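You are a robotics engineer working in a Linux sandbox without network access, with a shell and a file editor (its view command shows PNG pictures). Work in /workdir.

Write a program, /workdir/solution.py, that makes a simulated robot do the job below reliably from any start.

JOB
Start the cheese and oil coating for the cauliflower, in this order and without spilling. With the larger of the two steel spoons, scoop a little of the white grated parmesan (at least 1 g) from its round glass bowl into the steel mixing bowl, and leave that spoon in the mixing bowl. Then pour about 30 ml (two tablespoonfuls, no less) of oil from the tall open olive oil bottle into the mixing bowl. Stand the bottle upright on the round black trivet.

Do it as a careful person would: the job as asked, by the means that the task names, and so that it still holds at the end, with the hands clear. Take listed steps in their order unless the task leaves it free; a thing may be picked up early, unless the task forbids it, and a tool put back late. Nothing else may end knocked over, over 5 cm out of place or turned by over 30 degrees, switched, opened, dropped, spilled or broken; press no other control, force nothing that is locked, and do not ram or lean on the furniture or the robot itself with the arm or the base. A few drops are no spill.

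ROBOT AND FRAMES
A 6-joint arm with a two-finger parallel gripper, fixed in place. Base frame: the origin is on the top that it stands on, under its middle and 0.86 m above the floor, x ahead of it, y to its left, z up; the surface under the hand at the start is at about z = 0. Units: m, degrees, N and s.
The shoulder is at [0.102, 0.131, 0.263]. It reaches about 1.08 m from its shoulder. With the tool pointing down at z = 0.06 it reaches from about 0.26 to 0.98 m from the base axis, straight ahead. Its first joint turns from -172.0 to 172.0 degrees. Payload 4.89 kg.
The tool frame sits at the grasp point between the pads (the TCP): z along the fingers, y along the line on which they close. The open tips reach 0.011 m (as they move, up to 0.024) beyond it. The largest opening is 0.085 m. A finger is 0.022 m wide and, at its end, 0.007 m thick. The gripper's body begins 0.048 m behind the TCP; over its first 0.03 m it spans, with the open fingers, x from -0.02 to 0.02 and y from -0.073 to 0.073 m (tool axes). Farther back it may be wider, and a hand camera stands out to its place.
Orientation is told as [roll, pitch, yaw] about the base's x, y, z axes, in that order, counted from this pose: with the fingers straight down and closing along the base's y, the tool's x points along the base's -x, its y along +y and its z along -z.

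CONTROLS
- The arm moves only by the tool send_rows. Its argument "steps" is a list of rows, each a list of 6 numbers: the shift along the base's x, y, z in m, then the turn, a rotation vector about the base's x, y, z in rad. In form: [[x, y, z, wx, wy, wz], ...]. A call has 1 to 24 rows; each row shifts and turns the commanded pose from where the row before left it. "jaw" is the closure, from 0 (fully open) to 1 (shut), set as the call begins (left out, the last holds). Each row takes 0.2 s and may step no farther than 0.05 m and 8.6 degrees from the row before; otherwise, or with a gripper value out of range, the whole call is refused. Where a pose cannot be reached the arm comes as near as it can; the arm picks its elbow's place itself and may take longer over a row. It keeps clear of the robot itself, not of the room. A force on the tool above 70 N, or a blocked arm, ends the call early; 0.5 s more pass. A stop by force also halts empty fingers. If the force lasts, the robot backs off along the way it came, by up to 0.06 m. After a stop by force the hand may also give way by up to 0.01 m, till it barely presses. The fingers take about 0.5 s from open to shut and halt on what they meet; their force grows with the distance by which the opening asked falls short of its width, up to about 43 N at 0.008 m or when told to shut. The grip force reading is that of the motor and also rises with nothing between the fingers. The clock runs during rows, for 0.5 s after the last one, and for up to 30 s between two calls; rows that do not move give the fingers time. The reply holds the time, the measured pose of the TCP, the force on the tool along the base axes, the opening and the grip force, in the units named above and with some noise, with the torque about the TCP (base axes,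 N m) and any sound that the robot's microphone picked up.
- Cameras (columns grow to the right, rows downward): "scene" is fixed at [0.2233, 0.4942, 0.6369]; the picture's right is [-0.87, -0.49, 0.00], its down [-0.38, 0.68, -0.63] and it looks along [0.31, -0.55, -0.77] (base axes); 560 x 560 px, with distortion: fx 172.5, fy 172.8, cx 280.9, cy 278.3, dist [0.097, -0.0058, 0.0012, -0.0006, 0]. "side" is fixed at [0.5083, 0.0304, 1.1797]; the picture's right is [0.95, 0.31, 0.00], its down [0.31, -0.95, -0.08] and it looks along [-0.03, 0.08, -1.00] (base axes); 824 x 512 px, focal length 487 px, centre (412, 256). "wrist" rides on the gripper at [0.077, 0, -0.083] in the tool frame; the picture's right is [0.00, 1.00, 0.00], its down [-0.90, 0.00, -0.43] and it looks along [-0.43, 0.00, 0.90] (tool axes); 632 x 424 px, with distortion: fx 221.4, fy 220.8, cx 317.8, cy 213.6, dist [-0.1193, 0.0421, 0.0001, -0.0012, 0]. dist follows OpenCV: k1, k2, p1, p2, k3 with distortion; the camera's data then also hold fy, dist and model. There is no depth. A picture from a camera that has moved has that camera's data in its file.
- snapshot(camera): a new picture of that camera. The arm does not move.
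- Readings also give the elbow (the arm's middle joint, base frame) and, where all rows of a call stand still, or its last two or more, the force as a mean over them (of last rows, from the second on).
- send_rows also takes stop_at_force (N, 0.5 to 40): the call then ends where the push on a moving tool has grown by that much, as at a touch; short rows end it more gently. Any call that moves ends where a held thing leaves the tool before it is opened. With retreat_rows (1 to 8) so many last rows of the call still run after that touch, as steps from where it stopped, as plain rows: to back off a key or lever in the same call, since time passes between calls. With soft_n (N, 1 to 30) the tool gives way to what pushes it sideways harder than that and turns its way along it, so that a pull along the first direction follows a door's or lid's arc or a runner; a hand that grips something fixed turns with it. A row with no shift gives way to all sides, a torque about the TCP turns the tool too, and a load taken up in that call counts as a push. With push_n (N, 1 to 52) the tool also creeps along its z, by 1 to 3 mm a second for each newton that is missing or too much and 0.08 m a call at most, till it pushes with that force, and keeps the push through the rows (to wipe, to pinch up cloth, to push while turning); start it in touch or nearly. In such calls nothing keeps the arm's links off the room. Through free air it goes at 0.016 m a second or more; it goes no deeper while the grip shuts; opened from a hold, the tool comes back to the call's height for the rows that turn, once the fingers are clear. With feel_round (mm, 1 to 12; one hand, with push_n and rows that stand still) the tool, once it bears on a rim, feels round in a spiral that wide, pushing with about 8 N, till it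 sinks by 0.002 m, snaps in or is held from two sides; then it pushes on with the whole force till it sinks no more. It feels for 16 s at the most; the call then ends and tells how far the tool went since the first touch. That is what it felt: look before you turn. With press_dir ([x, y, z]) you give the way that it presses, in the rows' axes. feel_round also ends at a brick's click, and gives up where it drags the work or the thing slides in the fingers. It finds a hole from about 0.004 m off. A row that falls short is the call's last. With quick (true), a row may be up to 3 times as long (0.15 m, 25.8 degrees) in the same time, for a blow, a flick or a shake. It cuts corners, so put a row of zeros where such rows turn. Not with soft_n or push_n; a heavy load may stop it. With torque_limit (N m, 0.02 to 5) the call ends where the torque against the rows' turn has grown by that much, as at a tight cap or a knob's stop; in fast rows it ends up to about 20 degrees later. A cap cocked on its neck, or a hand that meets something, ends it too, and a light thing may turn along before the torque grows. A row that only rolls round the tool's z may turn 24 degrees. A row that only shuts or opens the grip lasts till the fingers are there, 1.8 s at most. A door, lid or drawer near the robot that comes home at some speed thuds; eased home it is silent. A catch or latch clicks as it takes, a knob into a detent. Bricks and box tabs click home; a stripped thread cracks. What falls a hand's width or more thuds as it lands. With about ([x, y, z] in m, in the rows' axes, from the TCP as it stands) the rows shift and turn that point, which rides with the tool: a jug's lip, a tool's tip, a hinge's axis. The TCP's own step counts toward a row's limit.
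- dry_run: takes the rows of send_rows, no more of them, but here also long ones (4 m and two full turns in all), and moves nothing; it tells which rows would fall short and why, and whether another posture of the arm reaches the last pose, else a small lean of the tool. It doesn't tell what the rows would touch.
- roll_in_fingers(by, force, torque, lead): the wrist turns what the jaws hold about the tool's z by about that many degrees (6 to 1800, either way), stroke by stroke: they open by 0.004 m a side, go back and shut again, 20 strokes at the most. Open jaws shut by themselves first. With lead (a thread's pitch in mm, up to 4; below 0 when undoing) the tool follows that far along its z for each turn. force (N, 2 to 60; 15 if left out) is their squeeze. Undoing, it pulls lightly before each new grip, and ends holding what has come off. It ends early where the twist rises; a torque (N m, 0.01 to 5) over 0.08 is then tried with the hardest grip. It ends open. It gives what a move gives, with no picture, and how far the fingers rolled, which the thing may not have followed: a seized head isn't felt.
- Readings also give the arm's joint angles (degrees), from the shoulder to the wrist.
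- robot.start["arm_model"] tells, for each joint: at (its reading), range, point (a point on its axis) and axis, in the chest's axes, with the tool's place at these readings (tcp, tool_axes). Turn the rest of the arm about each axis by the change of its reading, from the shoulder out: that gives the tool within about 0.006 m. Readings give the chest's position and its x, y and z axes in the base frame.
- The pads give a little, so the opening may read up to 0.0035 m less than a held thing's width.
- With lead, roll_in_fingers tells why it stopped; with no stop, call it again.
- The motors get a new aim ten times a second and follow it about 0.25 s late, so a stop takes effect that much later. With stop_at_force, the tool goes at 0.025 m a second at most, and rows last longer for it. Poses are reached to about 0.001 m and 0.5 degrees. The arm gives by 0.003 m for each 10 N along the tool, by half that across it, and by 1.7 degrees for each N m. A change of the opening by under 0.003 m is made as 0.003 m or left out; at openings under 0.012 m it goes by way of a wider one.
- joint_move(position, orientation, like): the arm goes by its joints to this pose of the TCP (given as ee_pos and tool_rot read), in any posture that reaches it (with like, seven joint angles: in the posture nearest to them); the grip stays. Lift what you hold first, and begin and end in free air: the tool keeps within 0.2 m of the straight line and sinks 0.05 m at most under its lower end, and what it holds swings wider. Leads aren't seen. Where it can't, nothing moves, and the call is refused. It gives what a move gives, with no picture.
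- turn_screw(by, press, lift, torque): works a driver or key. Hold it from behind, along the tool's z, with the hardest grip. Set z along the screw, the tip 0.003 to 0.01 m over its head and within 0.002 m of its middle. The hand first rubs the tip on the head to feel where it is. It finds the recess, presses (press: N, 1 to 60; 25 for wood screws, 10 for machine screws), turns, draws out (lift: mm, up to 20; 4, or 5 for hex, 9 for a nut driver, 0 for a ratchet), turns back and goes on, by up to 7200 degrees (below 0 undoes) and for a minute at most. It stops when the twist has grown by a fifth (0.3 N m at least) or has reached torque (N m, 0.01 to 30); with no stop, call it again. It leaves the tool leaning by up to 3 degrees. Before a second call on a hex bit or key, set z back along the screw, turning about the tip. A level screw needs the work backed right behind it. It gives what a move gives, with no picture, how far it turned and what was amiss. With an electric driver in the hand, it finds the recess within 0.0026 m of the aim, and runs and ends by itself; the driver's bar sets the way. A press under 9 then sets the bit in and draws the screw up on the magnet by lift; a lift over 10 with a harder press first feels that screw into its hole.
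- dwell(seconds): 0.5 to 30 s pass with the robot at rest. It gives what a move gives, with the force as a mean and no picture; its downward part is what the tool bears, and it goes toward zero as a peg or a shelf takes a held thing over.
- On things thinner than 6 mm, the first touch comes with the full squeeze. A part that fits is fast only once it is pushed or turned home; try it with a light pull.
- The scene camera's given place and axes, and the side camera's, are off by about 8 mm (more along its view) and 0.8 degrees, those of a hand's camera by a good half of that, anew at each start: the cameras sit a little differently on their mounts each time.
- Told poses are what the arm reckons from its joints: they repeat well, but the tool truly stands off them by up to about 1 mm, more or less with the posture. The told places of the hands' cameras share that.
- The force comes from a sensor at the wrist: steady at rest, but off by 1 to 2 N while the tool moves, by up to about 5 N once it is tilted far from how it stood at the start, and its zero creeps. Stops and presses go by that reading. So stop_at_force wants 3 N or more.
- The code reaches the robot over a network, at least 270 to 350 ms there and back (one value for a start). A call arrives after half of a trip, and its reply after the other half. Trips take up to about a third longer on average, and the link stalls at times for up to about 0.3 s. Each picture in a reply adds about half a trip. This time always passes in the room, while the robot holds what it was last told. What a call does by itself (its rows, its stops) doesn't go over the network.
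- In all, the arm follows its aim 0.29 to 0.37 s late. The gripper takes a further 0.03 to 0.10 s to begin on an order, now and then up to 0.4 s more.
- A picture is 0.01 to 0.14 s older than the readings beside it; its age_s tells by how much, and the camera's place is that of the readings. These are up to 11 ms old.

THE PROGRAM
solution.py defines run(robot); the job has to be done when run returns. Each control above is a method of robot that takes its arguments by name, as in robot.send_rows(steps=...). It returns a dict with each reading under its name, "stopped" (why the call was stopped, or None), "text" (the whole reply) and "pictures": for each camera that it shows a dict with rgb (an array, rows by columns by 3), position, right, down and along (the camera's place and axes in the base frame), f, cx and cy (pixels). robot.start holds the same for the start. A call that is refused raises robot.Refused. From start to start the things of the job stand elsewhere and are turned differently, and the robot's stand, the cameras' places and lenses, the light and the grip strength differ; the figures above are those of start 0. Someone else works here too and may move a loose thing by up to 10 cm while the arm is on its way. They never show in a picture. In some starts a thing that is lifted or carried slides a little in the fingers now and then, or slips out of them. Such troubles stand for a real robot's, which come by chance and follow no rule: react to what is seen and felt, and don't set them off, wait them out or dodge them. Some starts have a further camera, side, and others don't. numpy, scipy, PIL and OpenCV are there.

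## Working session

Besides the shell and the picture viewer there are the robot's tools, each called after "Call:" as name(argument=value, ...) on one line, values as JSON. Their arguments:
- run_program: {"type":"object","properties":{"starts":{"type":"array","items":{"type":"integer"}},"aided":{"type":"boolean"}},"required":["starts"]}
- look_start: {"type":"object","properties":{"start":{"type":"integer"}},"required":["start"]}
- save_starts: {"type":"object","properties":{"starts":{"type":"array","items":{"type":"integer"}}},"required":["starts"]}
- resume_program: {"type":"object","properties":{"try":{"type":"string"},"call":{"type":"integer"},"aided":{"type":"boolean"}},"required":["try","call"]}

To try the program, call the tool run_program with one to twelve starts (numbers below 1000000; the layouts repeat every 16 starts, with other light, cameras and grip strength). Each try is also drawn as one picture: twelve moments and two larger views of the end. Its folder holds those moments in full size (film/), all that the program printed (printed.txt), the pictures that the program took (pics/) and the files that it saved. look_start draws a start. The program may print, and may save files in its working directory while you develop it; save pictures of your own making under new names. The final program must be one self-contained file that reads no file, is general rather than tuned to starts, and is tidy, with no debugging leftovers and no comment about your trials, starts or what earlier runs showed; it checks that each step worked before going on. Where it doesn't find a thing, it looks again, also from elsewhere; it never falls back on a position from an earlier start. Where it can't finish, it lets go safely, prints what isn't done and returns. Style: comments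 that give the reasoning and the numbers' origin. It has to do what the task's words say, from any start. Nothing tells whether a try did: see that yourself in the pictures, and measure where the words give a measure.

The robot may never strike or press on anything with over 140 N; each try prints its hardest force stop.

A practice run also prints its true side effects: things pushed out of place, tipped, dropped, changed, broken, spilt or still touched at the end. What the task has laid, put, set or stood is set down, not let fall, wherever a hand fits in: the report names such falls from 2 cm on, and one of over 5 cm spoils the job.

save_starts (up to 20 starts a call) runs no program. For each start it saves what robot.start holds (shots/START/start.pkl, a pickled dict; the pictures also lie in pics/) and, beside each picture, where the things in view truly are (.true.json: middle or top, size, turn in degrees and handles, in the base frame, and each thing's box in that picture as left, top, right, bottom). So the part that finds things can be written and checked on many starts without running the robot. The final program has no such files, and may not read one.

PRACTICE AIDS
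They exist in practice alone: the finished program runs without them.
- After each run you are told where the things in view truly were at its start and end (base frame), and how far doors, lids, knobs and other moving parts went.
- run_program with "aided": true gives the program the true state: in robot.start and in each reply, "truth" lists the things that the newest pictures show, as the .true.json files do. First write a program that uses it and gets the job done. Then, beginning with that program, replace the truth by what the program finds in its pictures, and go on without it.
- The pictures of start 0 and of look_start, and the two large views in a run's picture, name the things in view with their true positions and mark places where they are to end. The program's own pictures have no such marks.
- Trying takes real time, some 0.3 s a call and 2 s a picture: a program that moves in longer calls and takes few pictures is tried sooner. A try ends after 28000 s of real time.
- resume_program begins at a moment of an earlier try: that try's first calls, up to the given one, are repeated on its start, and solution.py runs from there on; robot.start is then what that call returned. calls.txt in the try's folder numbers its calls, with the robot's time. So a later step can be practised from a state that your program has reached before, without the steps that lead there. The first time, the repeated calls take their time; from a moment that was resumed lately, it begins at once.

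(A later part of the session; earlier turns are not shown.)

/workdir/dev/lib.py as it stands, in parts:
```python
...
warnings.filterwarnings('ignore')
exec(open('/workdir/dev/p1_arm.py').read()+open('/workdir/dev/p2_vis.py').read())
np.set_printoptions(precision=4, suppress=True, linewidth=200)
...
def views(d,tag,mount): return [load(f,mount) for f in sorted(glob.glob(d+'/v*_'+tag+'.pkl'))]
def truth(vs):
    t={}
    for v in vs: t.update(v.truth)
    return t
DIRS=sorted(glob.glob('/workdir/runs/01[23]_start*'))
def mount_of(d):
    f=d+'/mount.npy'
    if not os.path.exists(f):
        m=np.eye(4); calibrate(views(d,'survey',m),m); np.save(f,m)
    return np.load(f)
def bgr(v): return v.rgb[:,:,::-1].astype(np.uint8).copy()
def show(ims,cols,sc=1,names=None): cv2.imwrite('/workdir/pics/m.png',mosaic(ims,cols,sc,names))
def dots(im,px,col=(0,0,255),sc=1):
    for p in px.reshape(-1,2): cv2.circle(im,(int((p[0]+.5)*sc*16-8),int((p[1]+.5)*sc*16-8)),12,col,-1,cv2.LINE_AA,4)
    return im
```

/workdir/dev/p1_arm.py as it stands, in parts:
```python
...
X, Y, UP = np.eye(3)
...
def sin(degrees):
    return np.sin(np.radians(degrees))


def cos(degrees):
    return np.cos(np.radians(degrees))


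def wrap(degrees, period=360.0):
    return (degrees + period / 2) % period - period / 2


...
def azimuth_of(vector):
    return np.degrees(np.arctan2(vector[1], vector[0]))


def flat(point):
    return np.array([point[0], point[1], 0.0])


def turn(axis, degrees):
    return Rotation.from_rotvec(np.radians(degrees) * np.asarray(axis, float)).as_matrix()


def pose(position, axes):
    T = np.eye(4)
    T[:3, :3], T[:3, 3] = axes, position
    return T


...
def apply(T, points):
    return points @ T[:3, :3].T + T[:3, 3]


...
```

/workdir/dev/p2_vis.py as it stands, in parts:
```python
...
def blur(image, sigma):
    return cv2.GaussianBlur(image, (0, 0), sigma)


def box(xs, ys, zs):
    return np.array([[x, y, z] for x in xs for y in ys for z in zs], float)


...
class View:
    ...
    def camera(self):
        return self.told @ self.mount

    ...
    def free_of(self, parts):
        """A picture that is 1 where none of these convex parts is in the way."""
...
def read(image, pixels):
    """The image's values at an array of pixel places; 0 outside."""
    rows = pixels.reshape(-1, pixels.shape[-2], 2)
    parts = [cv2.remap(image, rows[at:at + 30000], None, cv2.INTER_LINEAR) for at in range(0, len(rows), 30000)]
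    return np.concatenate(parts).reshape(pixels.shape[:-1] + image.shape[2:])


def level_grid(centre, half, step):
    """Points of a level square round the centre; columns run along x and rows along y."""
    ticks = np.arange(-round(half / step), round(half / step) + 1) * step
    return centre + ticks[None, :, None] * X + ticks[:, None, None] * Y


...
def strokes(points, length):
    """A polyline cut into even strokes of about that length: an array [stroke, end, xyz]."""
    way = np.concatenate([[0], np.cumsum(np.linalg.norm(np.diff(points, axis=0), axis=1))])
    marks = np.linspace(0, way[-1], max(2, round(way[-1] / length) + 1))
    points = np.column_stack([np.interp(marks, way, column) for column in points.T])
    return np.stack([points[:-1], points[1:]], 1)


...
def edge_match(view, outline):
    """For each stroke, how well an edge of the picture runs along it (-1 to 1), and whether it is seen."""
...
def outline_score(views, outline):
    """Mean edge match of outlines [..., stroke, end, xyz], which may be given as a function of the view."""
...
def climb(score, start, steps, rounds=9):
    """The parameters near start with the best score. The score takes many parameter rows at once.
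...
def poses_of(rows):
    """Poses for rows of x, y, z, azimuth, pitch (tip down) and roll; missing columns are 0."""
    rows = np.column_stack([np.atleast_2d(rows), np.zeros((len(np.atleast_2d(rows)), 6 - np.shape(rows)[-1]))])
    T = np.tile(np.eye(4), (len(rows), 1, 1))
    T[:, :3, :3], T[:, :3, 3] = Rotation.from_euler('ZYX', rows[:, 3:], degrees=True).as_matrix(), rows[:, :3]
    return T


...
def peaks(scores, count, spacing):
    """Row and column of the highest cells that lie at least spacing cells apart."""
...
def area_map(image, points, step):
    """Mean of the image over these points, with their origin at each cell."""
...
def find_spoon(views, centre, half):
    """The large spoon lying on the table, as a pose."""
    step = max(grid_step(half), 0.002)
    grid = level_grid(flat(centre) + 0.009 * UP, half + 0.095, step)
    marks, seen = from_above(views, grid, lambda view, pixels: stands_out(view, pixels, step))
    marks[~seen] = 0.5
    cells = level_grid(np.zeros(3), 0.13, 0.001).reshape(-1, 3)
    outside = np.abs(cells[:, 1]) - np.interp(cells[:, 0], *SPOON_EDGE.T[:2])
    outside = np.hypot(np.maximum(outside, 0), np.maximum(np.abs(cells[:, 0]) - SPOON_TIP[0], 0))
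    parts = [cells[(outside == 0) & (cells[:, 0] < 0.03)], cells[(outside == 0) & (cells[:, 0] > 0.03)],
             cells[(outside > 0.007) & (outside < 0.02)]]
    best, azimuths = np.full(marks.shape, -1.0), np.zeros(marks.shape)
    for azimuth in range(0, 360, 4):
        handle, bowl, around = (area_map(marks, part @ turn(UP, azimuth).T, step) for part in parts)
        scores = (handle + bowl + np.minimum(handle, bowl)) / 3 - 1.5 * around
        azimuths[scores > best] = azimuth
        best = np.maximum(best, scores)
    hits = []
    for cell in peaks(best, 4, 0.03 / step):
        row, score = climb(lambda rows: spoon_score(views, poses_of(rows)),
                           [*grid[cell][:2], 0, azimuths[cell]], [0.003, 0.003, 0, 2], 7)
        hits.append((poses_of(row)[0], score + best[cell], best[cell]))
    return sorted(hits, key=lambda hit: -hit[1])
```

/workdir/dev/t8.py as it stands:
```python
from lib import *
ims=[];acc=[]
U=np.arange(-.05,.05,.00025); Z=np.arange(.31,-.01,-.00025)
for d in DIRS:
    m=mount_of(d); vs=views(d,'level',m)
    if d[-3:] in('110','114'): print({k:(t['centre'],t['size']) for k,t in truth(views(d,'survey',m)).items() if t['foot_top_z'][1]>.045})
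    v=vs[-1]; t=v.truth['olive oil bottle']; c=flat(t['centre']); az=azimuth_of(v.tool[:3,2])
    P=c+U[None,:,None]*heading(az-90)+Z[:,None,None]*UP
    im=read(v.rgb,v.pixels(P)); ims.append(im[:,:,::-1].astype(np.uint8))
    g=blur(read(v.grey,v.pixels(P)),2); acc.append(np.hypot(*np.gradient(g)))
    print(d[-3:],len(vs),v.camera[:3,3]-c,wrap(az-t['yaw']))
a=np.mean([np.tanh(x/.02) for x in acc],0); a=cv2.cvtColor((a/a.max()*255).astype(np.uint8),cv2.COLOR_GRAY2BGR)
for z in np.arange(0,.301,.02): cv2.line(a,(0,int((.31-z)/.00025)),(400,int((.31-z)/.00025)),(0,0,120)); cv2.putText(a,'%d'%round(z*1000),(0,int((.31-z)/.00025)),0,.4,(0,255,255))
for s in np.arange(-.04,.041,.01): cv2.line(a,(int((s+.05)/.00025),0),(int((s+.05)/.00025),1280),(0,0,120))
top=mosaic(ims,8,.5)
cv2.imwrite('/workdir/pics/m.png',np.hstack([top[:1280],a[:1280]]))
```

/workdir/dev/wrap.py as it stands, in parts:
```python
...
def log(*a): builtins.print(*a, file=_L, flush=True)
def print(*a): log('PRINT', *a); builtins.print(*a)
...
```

View /workdir/pics/m.png

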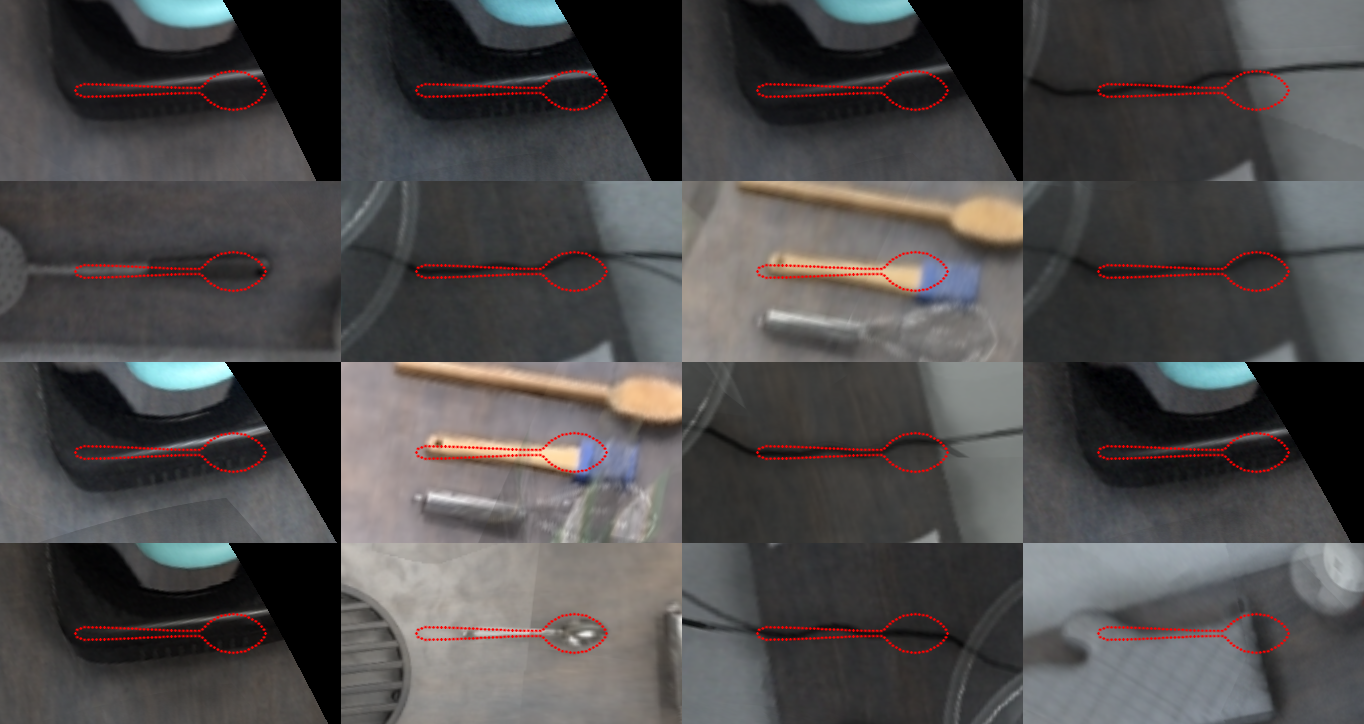

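```bash
cd /workdir/dev; sed -i "s/t\['foot_top_z'\]\[1\]>.045/t['centre'][2]>.023/; s/^    print(d\[-3:\],len(vs).*//" t8.py; sed -i "s/(t\['centre'\],t\['size'\])/(t['centre'],t.get('size'))/" t8.py; python3 t8.py
```

```text
{'small mixing bowl': ([0.458, -0.516, 0.039], [0.161, 0.159, 0.078]), 'olive oil bottle': ([0.719, -0.798, 0.144], [0.062, 0.062, 0.288]), 'cauliflower': ([0.581, 0.022, 0.052], [0.148, 0.155, 0.105]), 'steel pot': ([0.283, 0.262, 0.139], [0.36, 0.248, 0.129]), 'dial': ([0.742, 0.248, 0.048], None), 'hot plate': ([0.282, 0.261, 0.037], [0.256, 0.258, 0.074])}
{'small mixing bowl': ([0.457, -0.372, 0.039], [0.161, 0.159, 0.078]), 'olive oil bottle': ([0.781, -0.69, 0.144], [0.062, 0.062, 0.288]), 'cauliflower': ([0.51, 0.092, 0.052], [0.148, 0.155, 0.105]), 'dial': ([0.672, 0.318, 0.048], None), 'steel pot': ([0.212, 0.332, 0.139], [0.36, 0.248, 0.129]), 'hot plate': ([0.211, 0.332, 0.037], [0.256, 0.258, 0.074]), 'hot plate dial': ([0.134, 0.211, 0.032], None)}
```

View /workdir/pics/m.png

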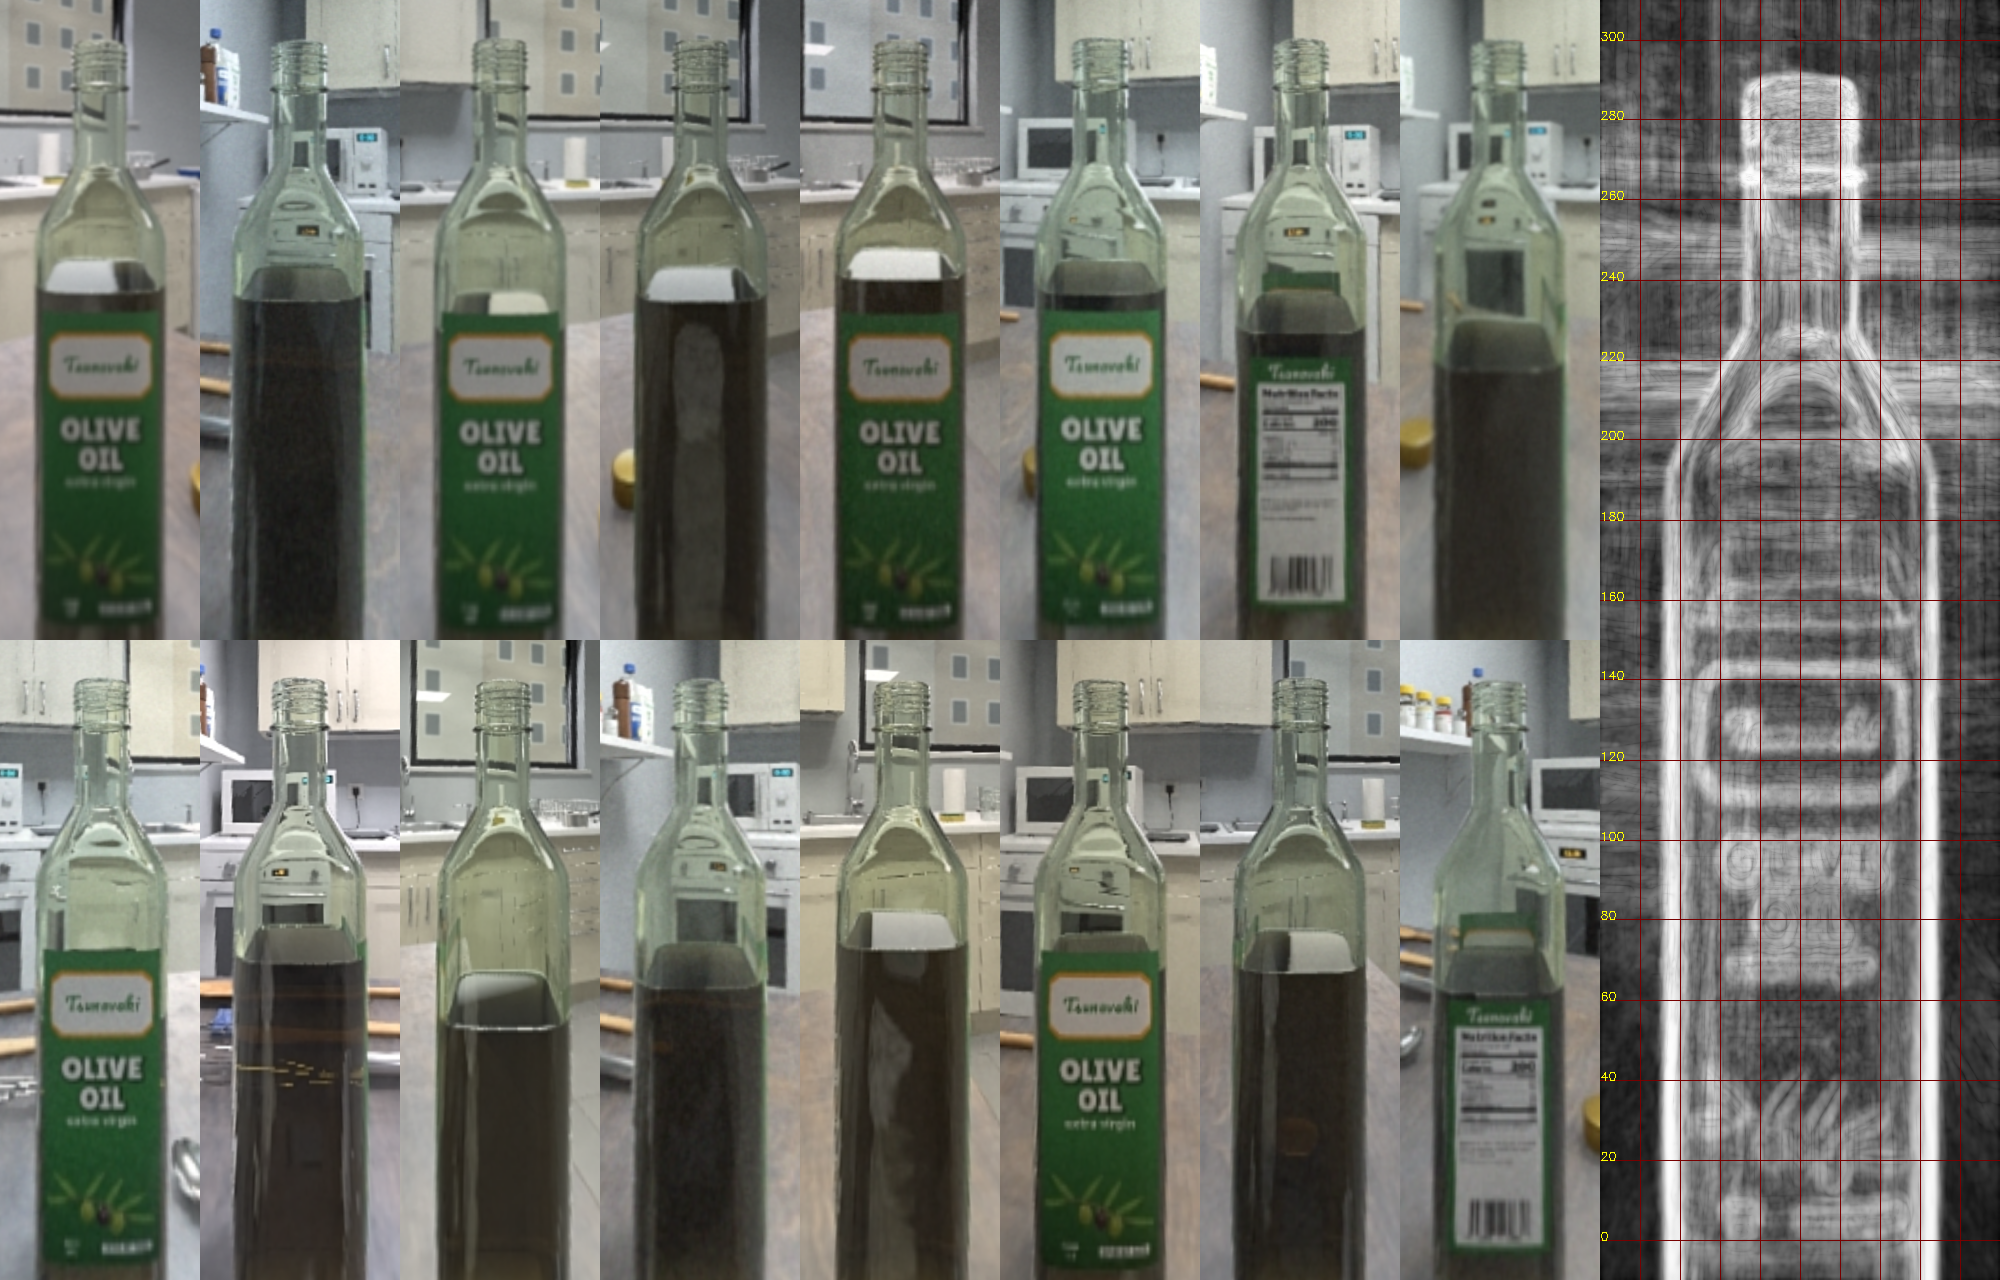

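```bash
cd /workdir/dev; python3 - <<'E'
s=open('p2_vis.py').read()
old=s[s.index("    parts = [cells[(outside == 0) & (cells[:, 0] < 0.03)]"):s.index("        azimuths[scores > best] = azimuth\n        best = np.maximum(best, scores)\n    hits")]
s=s.replace(old,'''    inside = outside == 0
    parts = [cells[inside & (cells[:, 0] < 0.03)], cells[inside & (cells[:, 1] > 0.008)],
             cells[inside & (cells[:, 1] < -0.008)], cells[(outside > 0.007) & (outside < 0.02)]]
    best, azimuths = np.full(marks.shape, -1.0), np.zeros(marks.shape)
    for azimuth in range(0, 360, 4):
        handle, left, right, around = (area_map(marks, part @ turn(UP, azimuth).T, step) for part in parts)
        scores = np.sqrt(np.abs(handle * np.minimum(left, right))) - 1.5 * around
''')
s+='''

# The bottle, foot to mouth: height, half width across the flats, radius of the corners.
BOTTLE_SHAPE = np.array([[4, 31, 9], [186, 31, 9], [194, 30, 10], [202, 27, 11], [212, 21.5, 13], [222, 16, 14],
                         [230, 13.8, 13.8], [286, 13.8, 13.8]]) / 1000
BOTTLE_WIDTH, BOTTLE_HEIGHT = 0.062, 0.288


def bottle_section(height, normal, inset=0.0):
    """The point of the bottle's rounded square at a height where its wall faces that way (radians)."""
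    half, corner = (np.interp(height, BOTTLE_SHAPE[:, 0], BOTTLE_SHAPE[:, k]) - inset for k in (1, 2))
    return np.stack(np.broadcast_arrays(*[(half - corner) * np.sign(part) + corner * part
                                          for part in (np.cos(normal), np.sin(normal))], height), -1)


def bottle_outline(view, poses):
    """The bottle's two side contours as this view sees them, for each pose."""
    heights = np.concatenate([np.arange(0.004, 0.18, 0.011), np.arange(0.18, 0.236, 0.004), np.arange(0.236, 0.287, 0.008)])
    eye = np.einsum('nji,nj->ni', poses[:, :3, :3], view.camera[:3, 3] - poses[:, :3, 3])[:, None]
    bearing, distance = np.arctan2(eye[..., 1], eye[..., 0]), np.hypot(eye[..., 0], eye[..., 1])
    sides = []
    for side in (-1, 1):
        normal = bearing + side * np.pi / 2 + 0 * heights
        for _ in range(3):                    # the contour lies where the wall's tangent plane meets the eye
            facing = np.stack([np.cos(normal), np.sin(normal), 0 * normal], -1)
            low, high = ((bottle_section(heights + by, normal) * facing).sum(-1) for by in (-0.003, 0.003))
            reach = (low + high) / 2 + (high - low) / 0.006 * (eye[..., 2] - heights)
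            normal = bearing + side * np.arccos(np.clip(reach / distance, -1, 1))
        contour = bottle_section(heights, normal)
        sides.append(np.stack([contour[:, :-1], contour[:, 1:]], 2))
    return np.einsum('nij,nsej->nsei', poses[:, :3, :3], np.concatenate(sides, 1)) + poses[:, None, None, :3, 3]


def dark_column(view, feet):
    """How much darker the picture is along upright lines over these feet than to both sides of them."""
    aside = np.cross(feet - view.camera[:3, 3], UP)
    aside *= 0.055 / (np.linalg.norm(aside, axis=-1, keepdims=True) + 1e-6)
    darkness = cv2.erode(blur(np.log(view.rgb[..., [0, 2]].mean(2) + 10), 1), np.ones((3, 3)))    # wipes out the print
    total = seen = 0
    for height in np.linspace(0.02, 0.12, 6):
        pixels = [view.pixels(feet + height * UP + side * aside) for side in (-1, 0, 1)]
        left, middle, right = (read(darkness, place) for place in pixels)
        free = np.min([read(view.free, place) for place in pixels], 0)
        total, seen = total + free * np.clip(np.minimum(left, right) - middle, -0.2, 0.6), seen + free / 6
    return total / 6, seen


def refine_bottle(views, row, steps):
    row, score = climb(lambda rows: outline_score(views, lambda view: bottle_outline(view, poses_of(rows))), row, steps)
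    return poses_of(row)[0], score


def find_bottle(views, centre, half):
    """The standing bottle as a pose: a dark column of oil in all views, and the contours of its glass."""
    step = 0.008
    grid = level_grid(flat(centre), half, step)
    dark, seen = np.sum([dark_column(view, grid) for view in views], 0)
    scores = blur(dark / (seen + 0.5), 1)
    hits = []
    for cell in peaks(scores, 4, 0.06 / step):
        fits = [refine_bottle(views, [*grid[cell], azimuth], [0.006, 0.006, 0, 10]) for azimuth in (0, 30, 60)]
        T, score = max(fits, key=lambda fit: fit[1])
        hits.append((T, score + scores[cell], scores[cell]))
    return sorted(hits, key=lambda hit: -hit[1])
'''
open('p2_vis.py','w').write(s)
E
cat > t9.py <<'E'
from lib import *
ims=[]
for d in DIRS:
    m=mount_of(d); vs=views(d,'survey',m); tr=truth(vs); C=np.array([.6,-.1,0]); out=d[-3:]; t0=time.time()
    g=tr['olive oil bottle']
    for vv,c,h in ((vs,C,.75),(views(d,'bottle',m),g['centre'],.12),(views(d,'level',m),g['centre'],.12)):
        H=find_bottle(vv,c,h); e=[np.linalg.norm(T[:3,3]-flat(g['centre'])) for T,s,_ in H]
        o=[(s,T,a) for (T,s,a),x in zip(H,e) if x>.05]+[(0,np.eye(4),0)]
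        out+=' | %5.1f %5.1f %.2f/%.2f (%.2f/%.2f) %.0fs'%(e[0]*1000,wrap(azimuth_of(H[0][0][:3,0])-g['yaw'],90),H[0][1],H[0][2],o[0][0],o[0][2],time.time()-t0)
    print(out,flush=True)
    if len(ims)<12:
        for tag in ('bottle','level','grasp'):
            v=views(d,tag,m)[-1]; ims.append(dots(bgr(v),v.pixels(bottle_outline(v,poses_of([*flat(g['centre']),g['yaw']])))))
show(ims,3,.9)
E
python3 t9.py
```

```text
100 |   3.1  10.2 1.05/0.47 (0.55/0.30) 8s |   1.1  -1.4 0.86/0.46 (0.32/0.20) 12s |  11.4   4.5 0.88/0.39 (0.47/0.31) 14s
101 |   5.4 -13.8 0.98/0.47 (0.65/0.34) 8s |   0.4   3.4 0.88/0.50 (0.11/0.04) 11s |  10.7   2.4 0.87/0.45 (0.59/0.35) 14s
102 |   2.4  -1.8 1.05/0.47 (0.55/0.33) 7s |   1.4   0.9 0.84/0.46 (0.25/0.10) 11s |   7.4   2.9 0.95/0.45 (0.41/0.29) 13s
103 |   2.6   4.5 0.98/0.43 (0.72/0.38) 7s |   1.1  -6.0 0.91/0.47 (0.31/0.14) 10s |   6.0   3.7 1.00/0.48 (0.40/0.25) 12s
104 |   3.8   4.6 1.14/0.48 (0.52/0.36) 7s |   1.2  -4.4 0.92/0.48 (0.27/0.14) 10s |   6.6   3.0 0.96/0.44 (0.49/0.34) 12s
105 |   5.6  -5.2 0.97/0.34 (0.61/0.33) 7s |   1.5   2.5 0.86/0.43 (0.24/0.12) 10s |  10.0   3.1 0.80/0.29 (0.38/0.18) 12s
106 |   8.2  -6.2 1.02/0.45 (0.59/0.37) 7s |   2.0   2.7 0.90/0.45 (0.24/0.12) 10s |  44.7   3.9 0.53/0.22 (0.41/0.22) 13s
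107 |   6.6  -6.6 1.05/0.47 (0.58/0.36) 7s |   1.1   1.2 0.94/0.50 (0.17/0.08) 11s |   9.1   5.9 0.93/0.48 (0.48/0.28) 13s
108 |   2.5   7.0 0.79/0.32 (0.45/0.31) 7s |   1.0  -6.7 0.77/0.43 (0.12/0.02) 11s |   6.8   5.9 0.89/0.45 (0.41/0.29) 13s
109 |  20.3 -37.6 0.89/0.48 (0.61/0.37) 7s |   1.6 -11.7 0.85/0.49 (0.16/0.03) 11s |  10.9   3.3 0.98/0.46 (0.46/0.22) 13s
110 |   4.2   0.6 1.07/0.48 (0.37/0.30) 7s |   1.5  -1.2 0.94/0.51 (0.18/0.12) 10s |   4.1  -0.2 0.99/0.48 (0.44/0.26) 12s
111 |   6.5  -6.9 1.01/0.48 (0.42/0.31) 7s |   1.1   2.4 0.85/0.49 (0.10/0.05) 10s |   9.4   2.3 0.90/0.47 (0.56/0.30) 12s
112 |   0.5   1.6 0.98/0.52 (0.50/0.29) 7s |   0.2  -0.5 0.95/0.49 (0.24/0.07) 11s |   3.9   2.0 0.98/0.48 (0.41/0.21) 13s
113 |   6.3 -11.0 0.99/0.40 (0.60/0.37) 7s |   0.8   1.8 0.89/0.46 (0.23/0.13) 11s |   9.8   5.0 0.79/0.29 (0.42/0.27) 13s
114 |   2.9   9.0 1.02/0.45 (0.69/0.35) 7s |   1.0  -2.2 0.91/0.49 (0.17/0.04) 11s |   6.9   1.5 1.00/0.48 (0.49/0.26) 13s
115 |   7.7 -18.7 0.90/0.38 (0.53/0.36) 7s |   2.1   2.4 0.86/0.43 (0.21/0.09) 10s |  10.8   1.5 0.53/0.13 (0.28/0.14) 12s
```

View /workdir/pics/m.png

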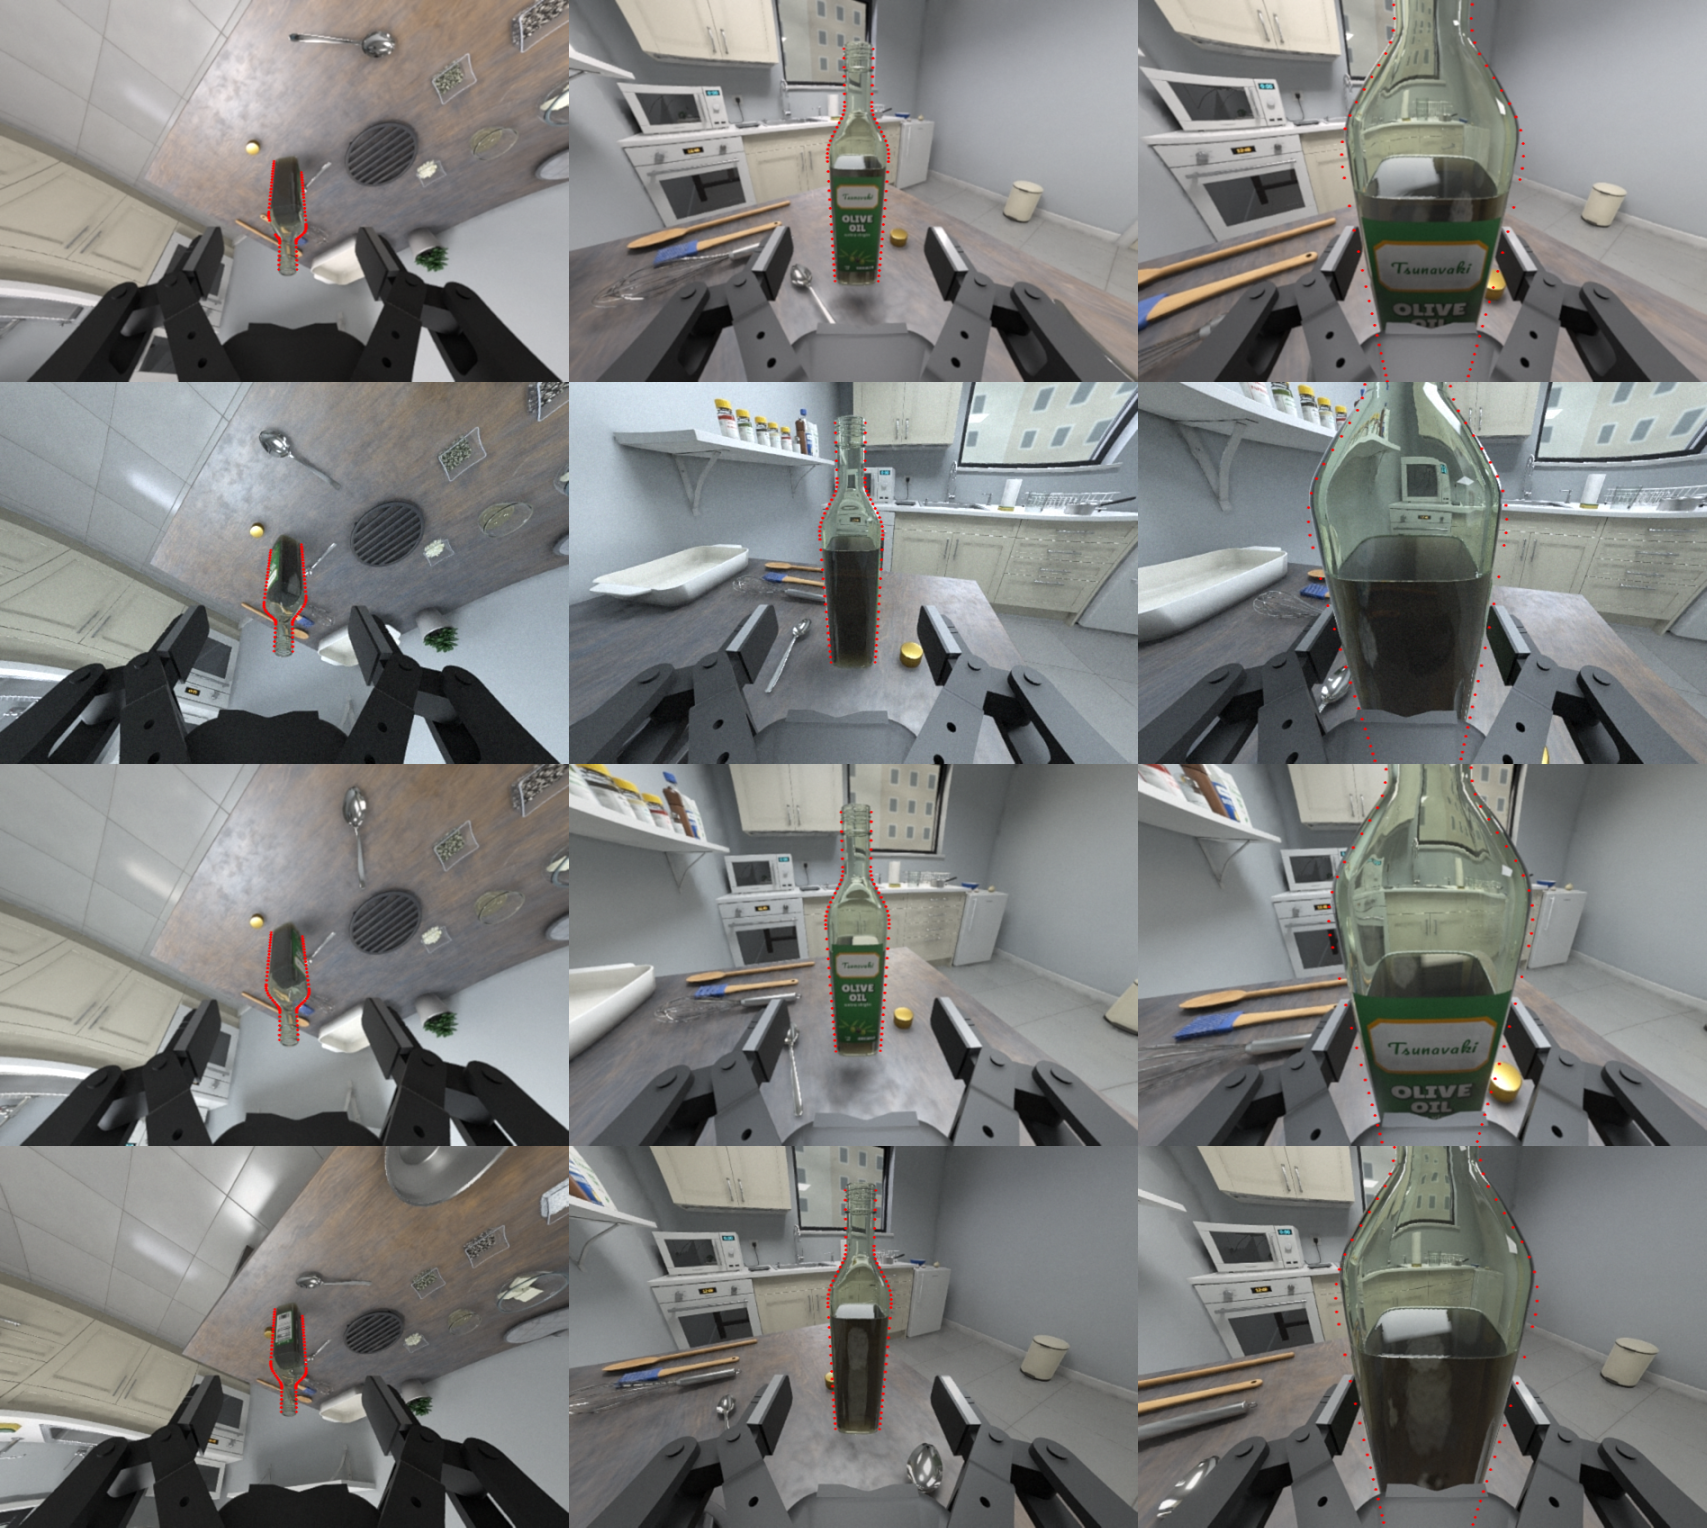

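```bash
cd /workdir/dev; cat > t10.py <<'E'
from lib import *
import lib
data=[]
for d in DIRS:
    m=mount_of(d); vs=views(d,'bottle',m)+views(d,'level',m)+views(d,'grasp',m); g=truth(vs)['olive oil bottle']
    for v in vs: v.rgb=None; v.grey=None
    data.append([vs,np.array([*flat(g['centre']),g['yaw']])])
B=lib.BOTTLE_SHAPE
def total(): return np.mean([outline_score(vs,lambda v:bottle_outline(v,poses_of(r)))[0] for vs,r in data])
def setp(p):
    B[:2,1]=p[0];B[:2,2]=p[1];B[2:6,1]=p[2:6];B[2:6,2]=np.minimum(p[6:10],p[2:6]);B[6:,1:]=p[10]
p=np.r_[B[0,1:],B[2:6,1],B[2:6,2],B[6,1]]
for a in (29,29.5,30,30.5,31):
    row=[]
    for c in (7,9,11,13,15,17):
        q=p.copy();q[:2]=a/1e3,c/1e3;setp(q);row.append(total())
    print(a,np.array(row),flush=True)
best=-1
for it,st in enumerate((1,.5,.25,.25)):
    for k in range(len(p)):
        for dl in np.array([0,-2,-1,1,2])*st*1e-3*(2 if k in(1,6,7,8,9) else .7):
            q=p.copy();q[k]+=dl;setp(q);s=total()
            if s>best+1e-5: best,pb=s,q
        p=pb
    setp(p); print(best,p*1000,flush=True)
    if it in(1,2):
        for e in data:
            e[1]=climb(lambda rows:outline_score(e[0],lambda v:bottle_outline(v,poses_of(rows))),e[1],[.0004,.0004,0,.5],3)[0]
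print(B*1000)
E
python3 t10.py
```

```text
29 [0.461  0.4656 0.4604 0.444  0.4213 0.3988]
29.5 [0.4405 0.4607 0.4666 0.461  0.445  0.4249]
30 [0.4073 0.4377 0.4592 0.4658 0.4605 0.4451]
30.5 [0.3671 0.4014 0.4327 0.4553 0.4629 0.459 ]
31 [0.3165 0.3575 0.3926 0.426  0.4484 0.4577]
0.476194 [29.6 11.  29.3 27.7 22.2 16.7  8.  11.  11.  16.  13.8]
0.47645456 [29.6  11.   29.3  27.7  21.85 16.7   8.   11.   11.   16.   13.8 ]
0.4909714 [29.6  11.   29.3  27.7  21.85 16.7   8.   11.   11.   16.   13.8 ]
0.49122515 [29.6  11.   29.3  27.7  21.85 16.7   8.   11.   11.   16.   13.8 ]
[[  4.    29.6   11.  ]
 [186.    29.6   11.  ]
 [194.    29.3    8.  ]
 [202.    27.7   11.  ]
 [212.    21.85  11.  ]
 [222.    16.7   16.  ]
 [230.    13.8   13.8 ]
 [286.    13.8   13.8 ]]
```

```bash
cd /workdir/dev; python3 - <<'E'
s=open('p2_vis.py').read()
s=s.replace("""[[4, 31, 9], [186, 31, 9], [194, 30, 10], [202, 27, 11], [212, 21.5, 13], [222, 16, 14],
                         [230, 13.8, 13.8], [286, 13.8, 13.8]]""","""[[4, 29.7, 11], [186, 29.7, 11], [194, 29.4, 11], [202, 27.6, 11], [212, 21.9, 12],
                         [222, 16.6, 15], [230, 13.8, 13.8], [286, 13.8, 13.8]]""")
s+='''

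LABELS = {1: (0.026, 0.167), -1: (0.022, 0.147)}      # half width and top of the front (+x) and the back label
WALL = 0.0025
SURFACE = strokes(bottle_section(0.1, np.radians(np.arange(5, 370, 10)), WALL) * [1, 1, 0], 0.003)


def greenness(rgb):
    """Near 1 on the labels' deep green, 0 on oil and on the pale glass."""
    return np.clip((np.log(rgb[..., 1] + 10) - np.log(rgb[..., [0, 2]].max(-1) + 10) - 0.1) / 0.15, 0, 1)


def facing_label(views, bottle):
    """The same pose, turned by quarter turns so that its x axis comes out of the front label."""
    wall = box([BOTTLE_WIDTH / 2], np.linspace(-0.021, 0.021, 15), np.linspace(0.02, 0.115, 20))
    turned = [bottle @ pose(np.zeros(3), turn(UP, 90 * quarter)) for quarter in range(4)]
    green, seen = np.zeros(4), np.zeros(4)
    for quarter, T in enumerate(turned):
        for view in views:
            toward, pixels = flat(view.camera[:3, 3] - T[:3, 3]), view.pixels(apply(T, wall))
            free = read(view.free, pixels) * max(toward @ T[:3, 0] / np.linalg.norm(toward) - 0.4, 0)
            green[quarter] += (free * greenness(read(view.rgb, pixels))).mean()
            seen[quarter] += free.mean()
    green /= seen + 0.01
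    quarter = np.argmax(green)
    return turned[quarter if green[quarter] > 0.45 else (quarter + 2) % 4], green      # the back one is mostly white


def surface_match(view, bottle, levels):
    """For each oil level: the summed edge match of the surface's rim, and how many of its strokes show."""
    rim = SURFACE - (SURFACE @ bottle[2, :3])[..., None] * UP / bottle[2, 2]           # level in the room
    outline = apply(bottle, rim + levels[:, None, None, None] * UP)
    match, free = edge_match(view, outline)
    eye, pixels = apply(np.linalg.inv(bottle), view.camera[:3, 3]), view.pixels(outline.mean(-2))
    for side, (half, top) in LABELS.items():
        if side * eye[0] > BOTTLE_WIDTH / 2:
            label = box([side * BOTTLE_WIDTH / 2], (-half, half), (0.01, top))
            free = free * read(view.free_of([apply(bottle, label)]), pixels)
    # An edge with green right under it belongs to a label that shows through the glass.
    under = view.pixels(outline.mean(-2) - 0.0015 * UP)
    return (match * free * (1 - greenness(read(view.rgb, under)))).sum(-1), free.sum(-1)
'''
open('p2_vis.py','w').write(s)
E
cat > t11.py <<'E'
from lib import *
L=np.arange(.10,.195,.00025); ims=[]
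for d in DIRS:
    m=mount_of(d); vb=views(d,'bottle',m); vl=views(d,'level',m); vg=views(d,'grasp',m); g=truth(vb)['olive oil bottle']
    T,s,_=find_bottle(vb,g['centre'],.05)[0]; e1=(np.linalg.norm(T[:3,3]-flat(g['centre']))*1000,wrap(azimuth_of(T[:3,0])-g['yaw'],90))
    T,s=refine_bottle(vb+vl,[*T[:3,3],azimuth_of(T[:3,0])],[.002,.002,0,4]); T,gr=facing_label(vb,T)
    out='%s %.1f %.1f | %.1f %.1f %s'%(d[-3:],*e1,np.linalg.norm(T[:3,3]-flat(g['centre']))*1000,wrap(azimuth_of(T[:3,0])-g['yaw']),np.round(gr,2))
    im=np.zeros((200,380,3),np.uint8)
    for vs,col in ((vb,(255,100,0)),(vl,(0,255,0)),(vg,(0,0,255))):
        a,n=np.sum([surface_match(v,T,L) for v in vs],0); sc=a/(n+10); out+=' | %.1f %.2f'%(L[sc.argmax()]*1000,sc.max())
        cv2.polylines(im,[np.c_[np.arange(len(L)),160-sc*300].astype(np.int32)],0,col)
    print(out,flush=True); ims.append(im)
show(ims,4,1,[d[-3:] for d in DIRS])
E
python3 t11.py
```

```text
100 0.8 -1.1 | 1.0 -90.4 [0.   0.62 0.   0.  ] | 169.8 0.30 | 145.3 0.42 | 172.0 0.38
101 0.6 -1.0 | 0.7 -90.0 [0.   0.01 0.   0.47] | 166.0 0.27 | 168.0 0.34 | 167.8 0.33
102 1.0 -2.2 | 0.8 -88.3 [0.   0.65 0.   0.  ] | 154.3 0.39 | 153.0 0.31 | 154.5 0.27
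103 0.6 -3.0 | 0.1 -90.4 [0.   0.   0.02 0.  ] | 167.8 0.31 | 168.3 0.35 | 169.0 0.38
104 0.8 2.1 | 1.0 -87.4 [0.   0.57 0.   0.  ] | 178.5 0.29 | 178.3 0.39 | 177.5 0.44
105 0.9 -0.7 | 0.5 -90.8 [0.   0.   0.69 0.  ] | 170.5 0.35 | 171.5 0.29 | 171.5 0.43
106 1.6 1.8 | 1.5 -88.2 [0.   0.   0.02 0.  ] | 152.5 0.35 | 122.5 0.35 | 153.3 0.41
107 0.6 -0.5 | 0.8 -89.7 [0.01 0.   0.   0.  ] | 137.5 0.35 | 137.5 0.30 | 136.5 0.34
108 1.2 -1.0 | 1.0 -88.2 [0.   0.69 0.   0.  ] | 128.0 0.25 | 105.5 0.21 | 135.5 0.27
109 0.4 0.9 | 0.6 -89.6 [0.   0.   0.67 0.  ] | 157.3 0.26 | 159.3 0.30 | 158.3 0.31
110 1.2 3.6 | 1.2 90.9 [0.27 0.   0.03 0.  ] | 128.0 0.30 | 129.8 0.38 | 130.0 0.21
111 0.6 -2.8 | 1.0 89.3 [0.   0.01 0.   0.34] | 147.0 0.32 | 147.5 0.31 | 146.3 0.33
112 0.3 -0.1 | 0.3 -89.5 [0.   0.   0.   0.53] | 166.0 0.29 | 165.8 0.37 | 165.8 0.37
113 1.1 0.1 | 1.0 -88.0 [0.   0.58 0.   0.  ] | 152.8 0.42 | 152.0 0.31 | 152.5 0.40
114 1.1 1.7 | 1.1 91.7 [0.2 0.  0.  0. ] | 153.0 0.36 | 154.5 0.34 | 154.5 0.41
115 1.0 -3.8 | 1.2 -90.2 [0.   0.   0.03 0.  ] | 144.3 0.40 | 111.8 0.28 | 144.8 0.33
```

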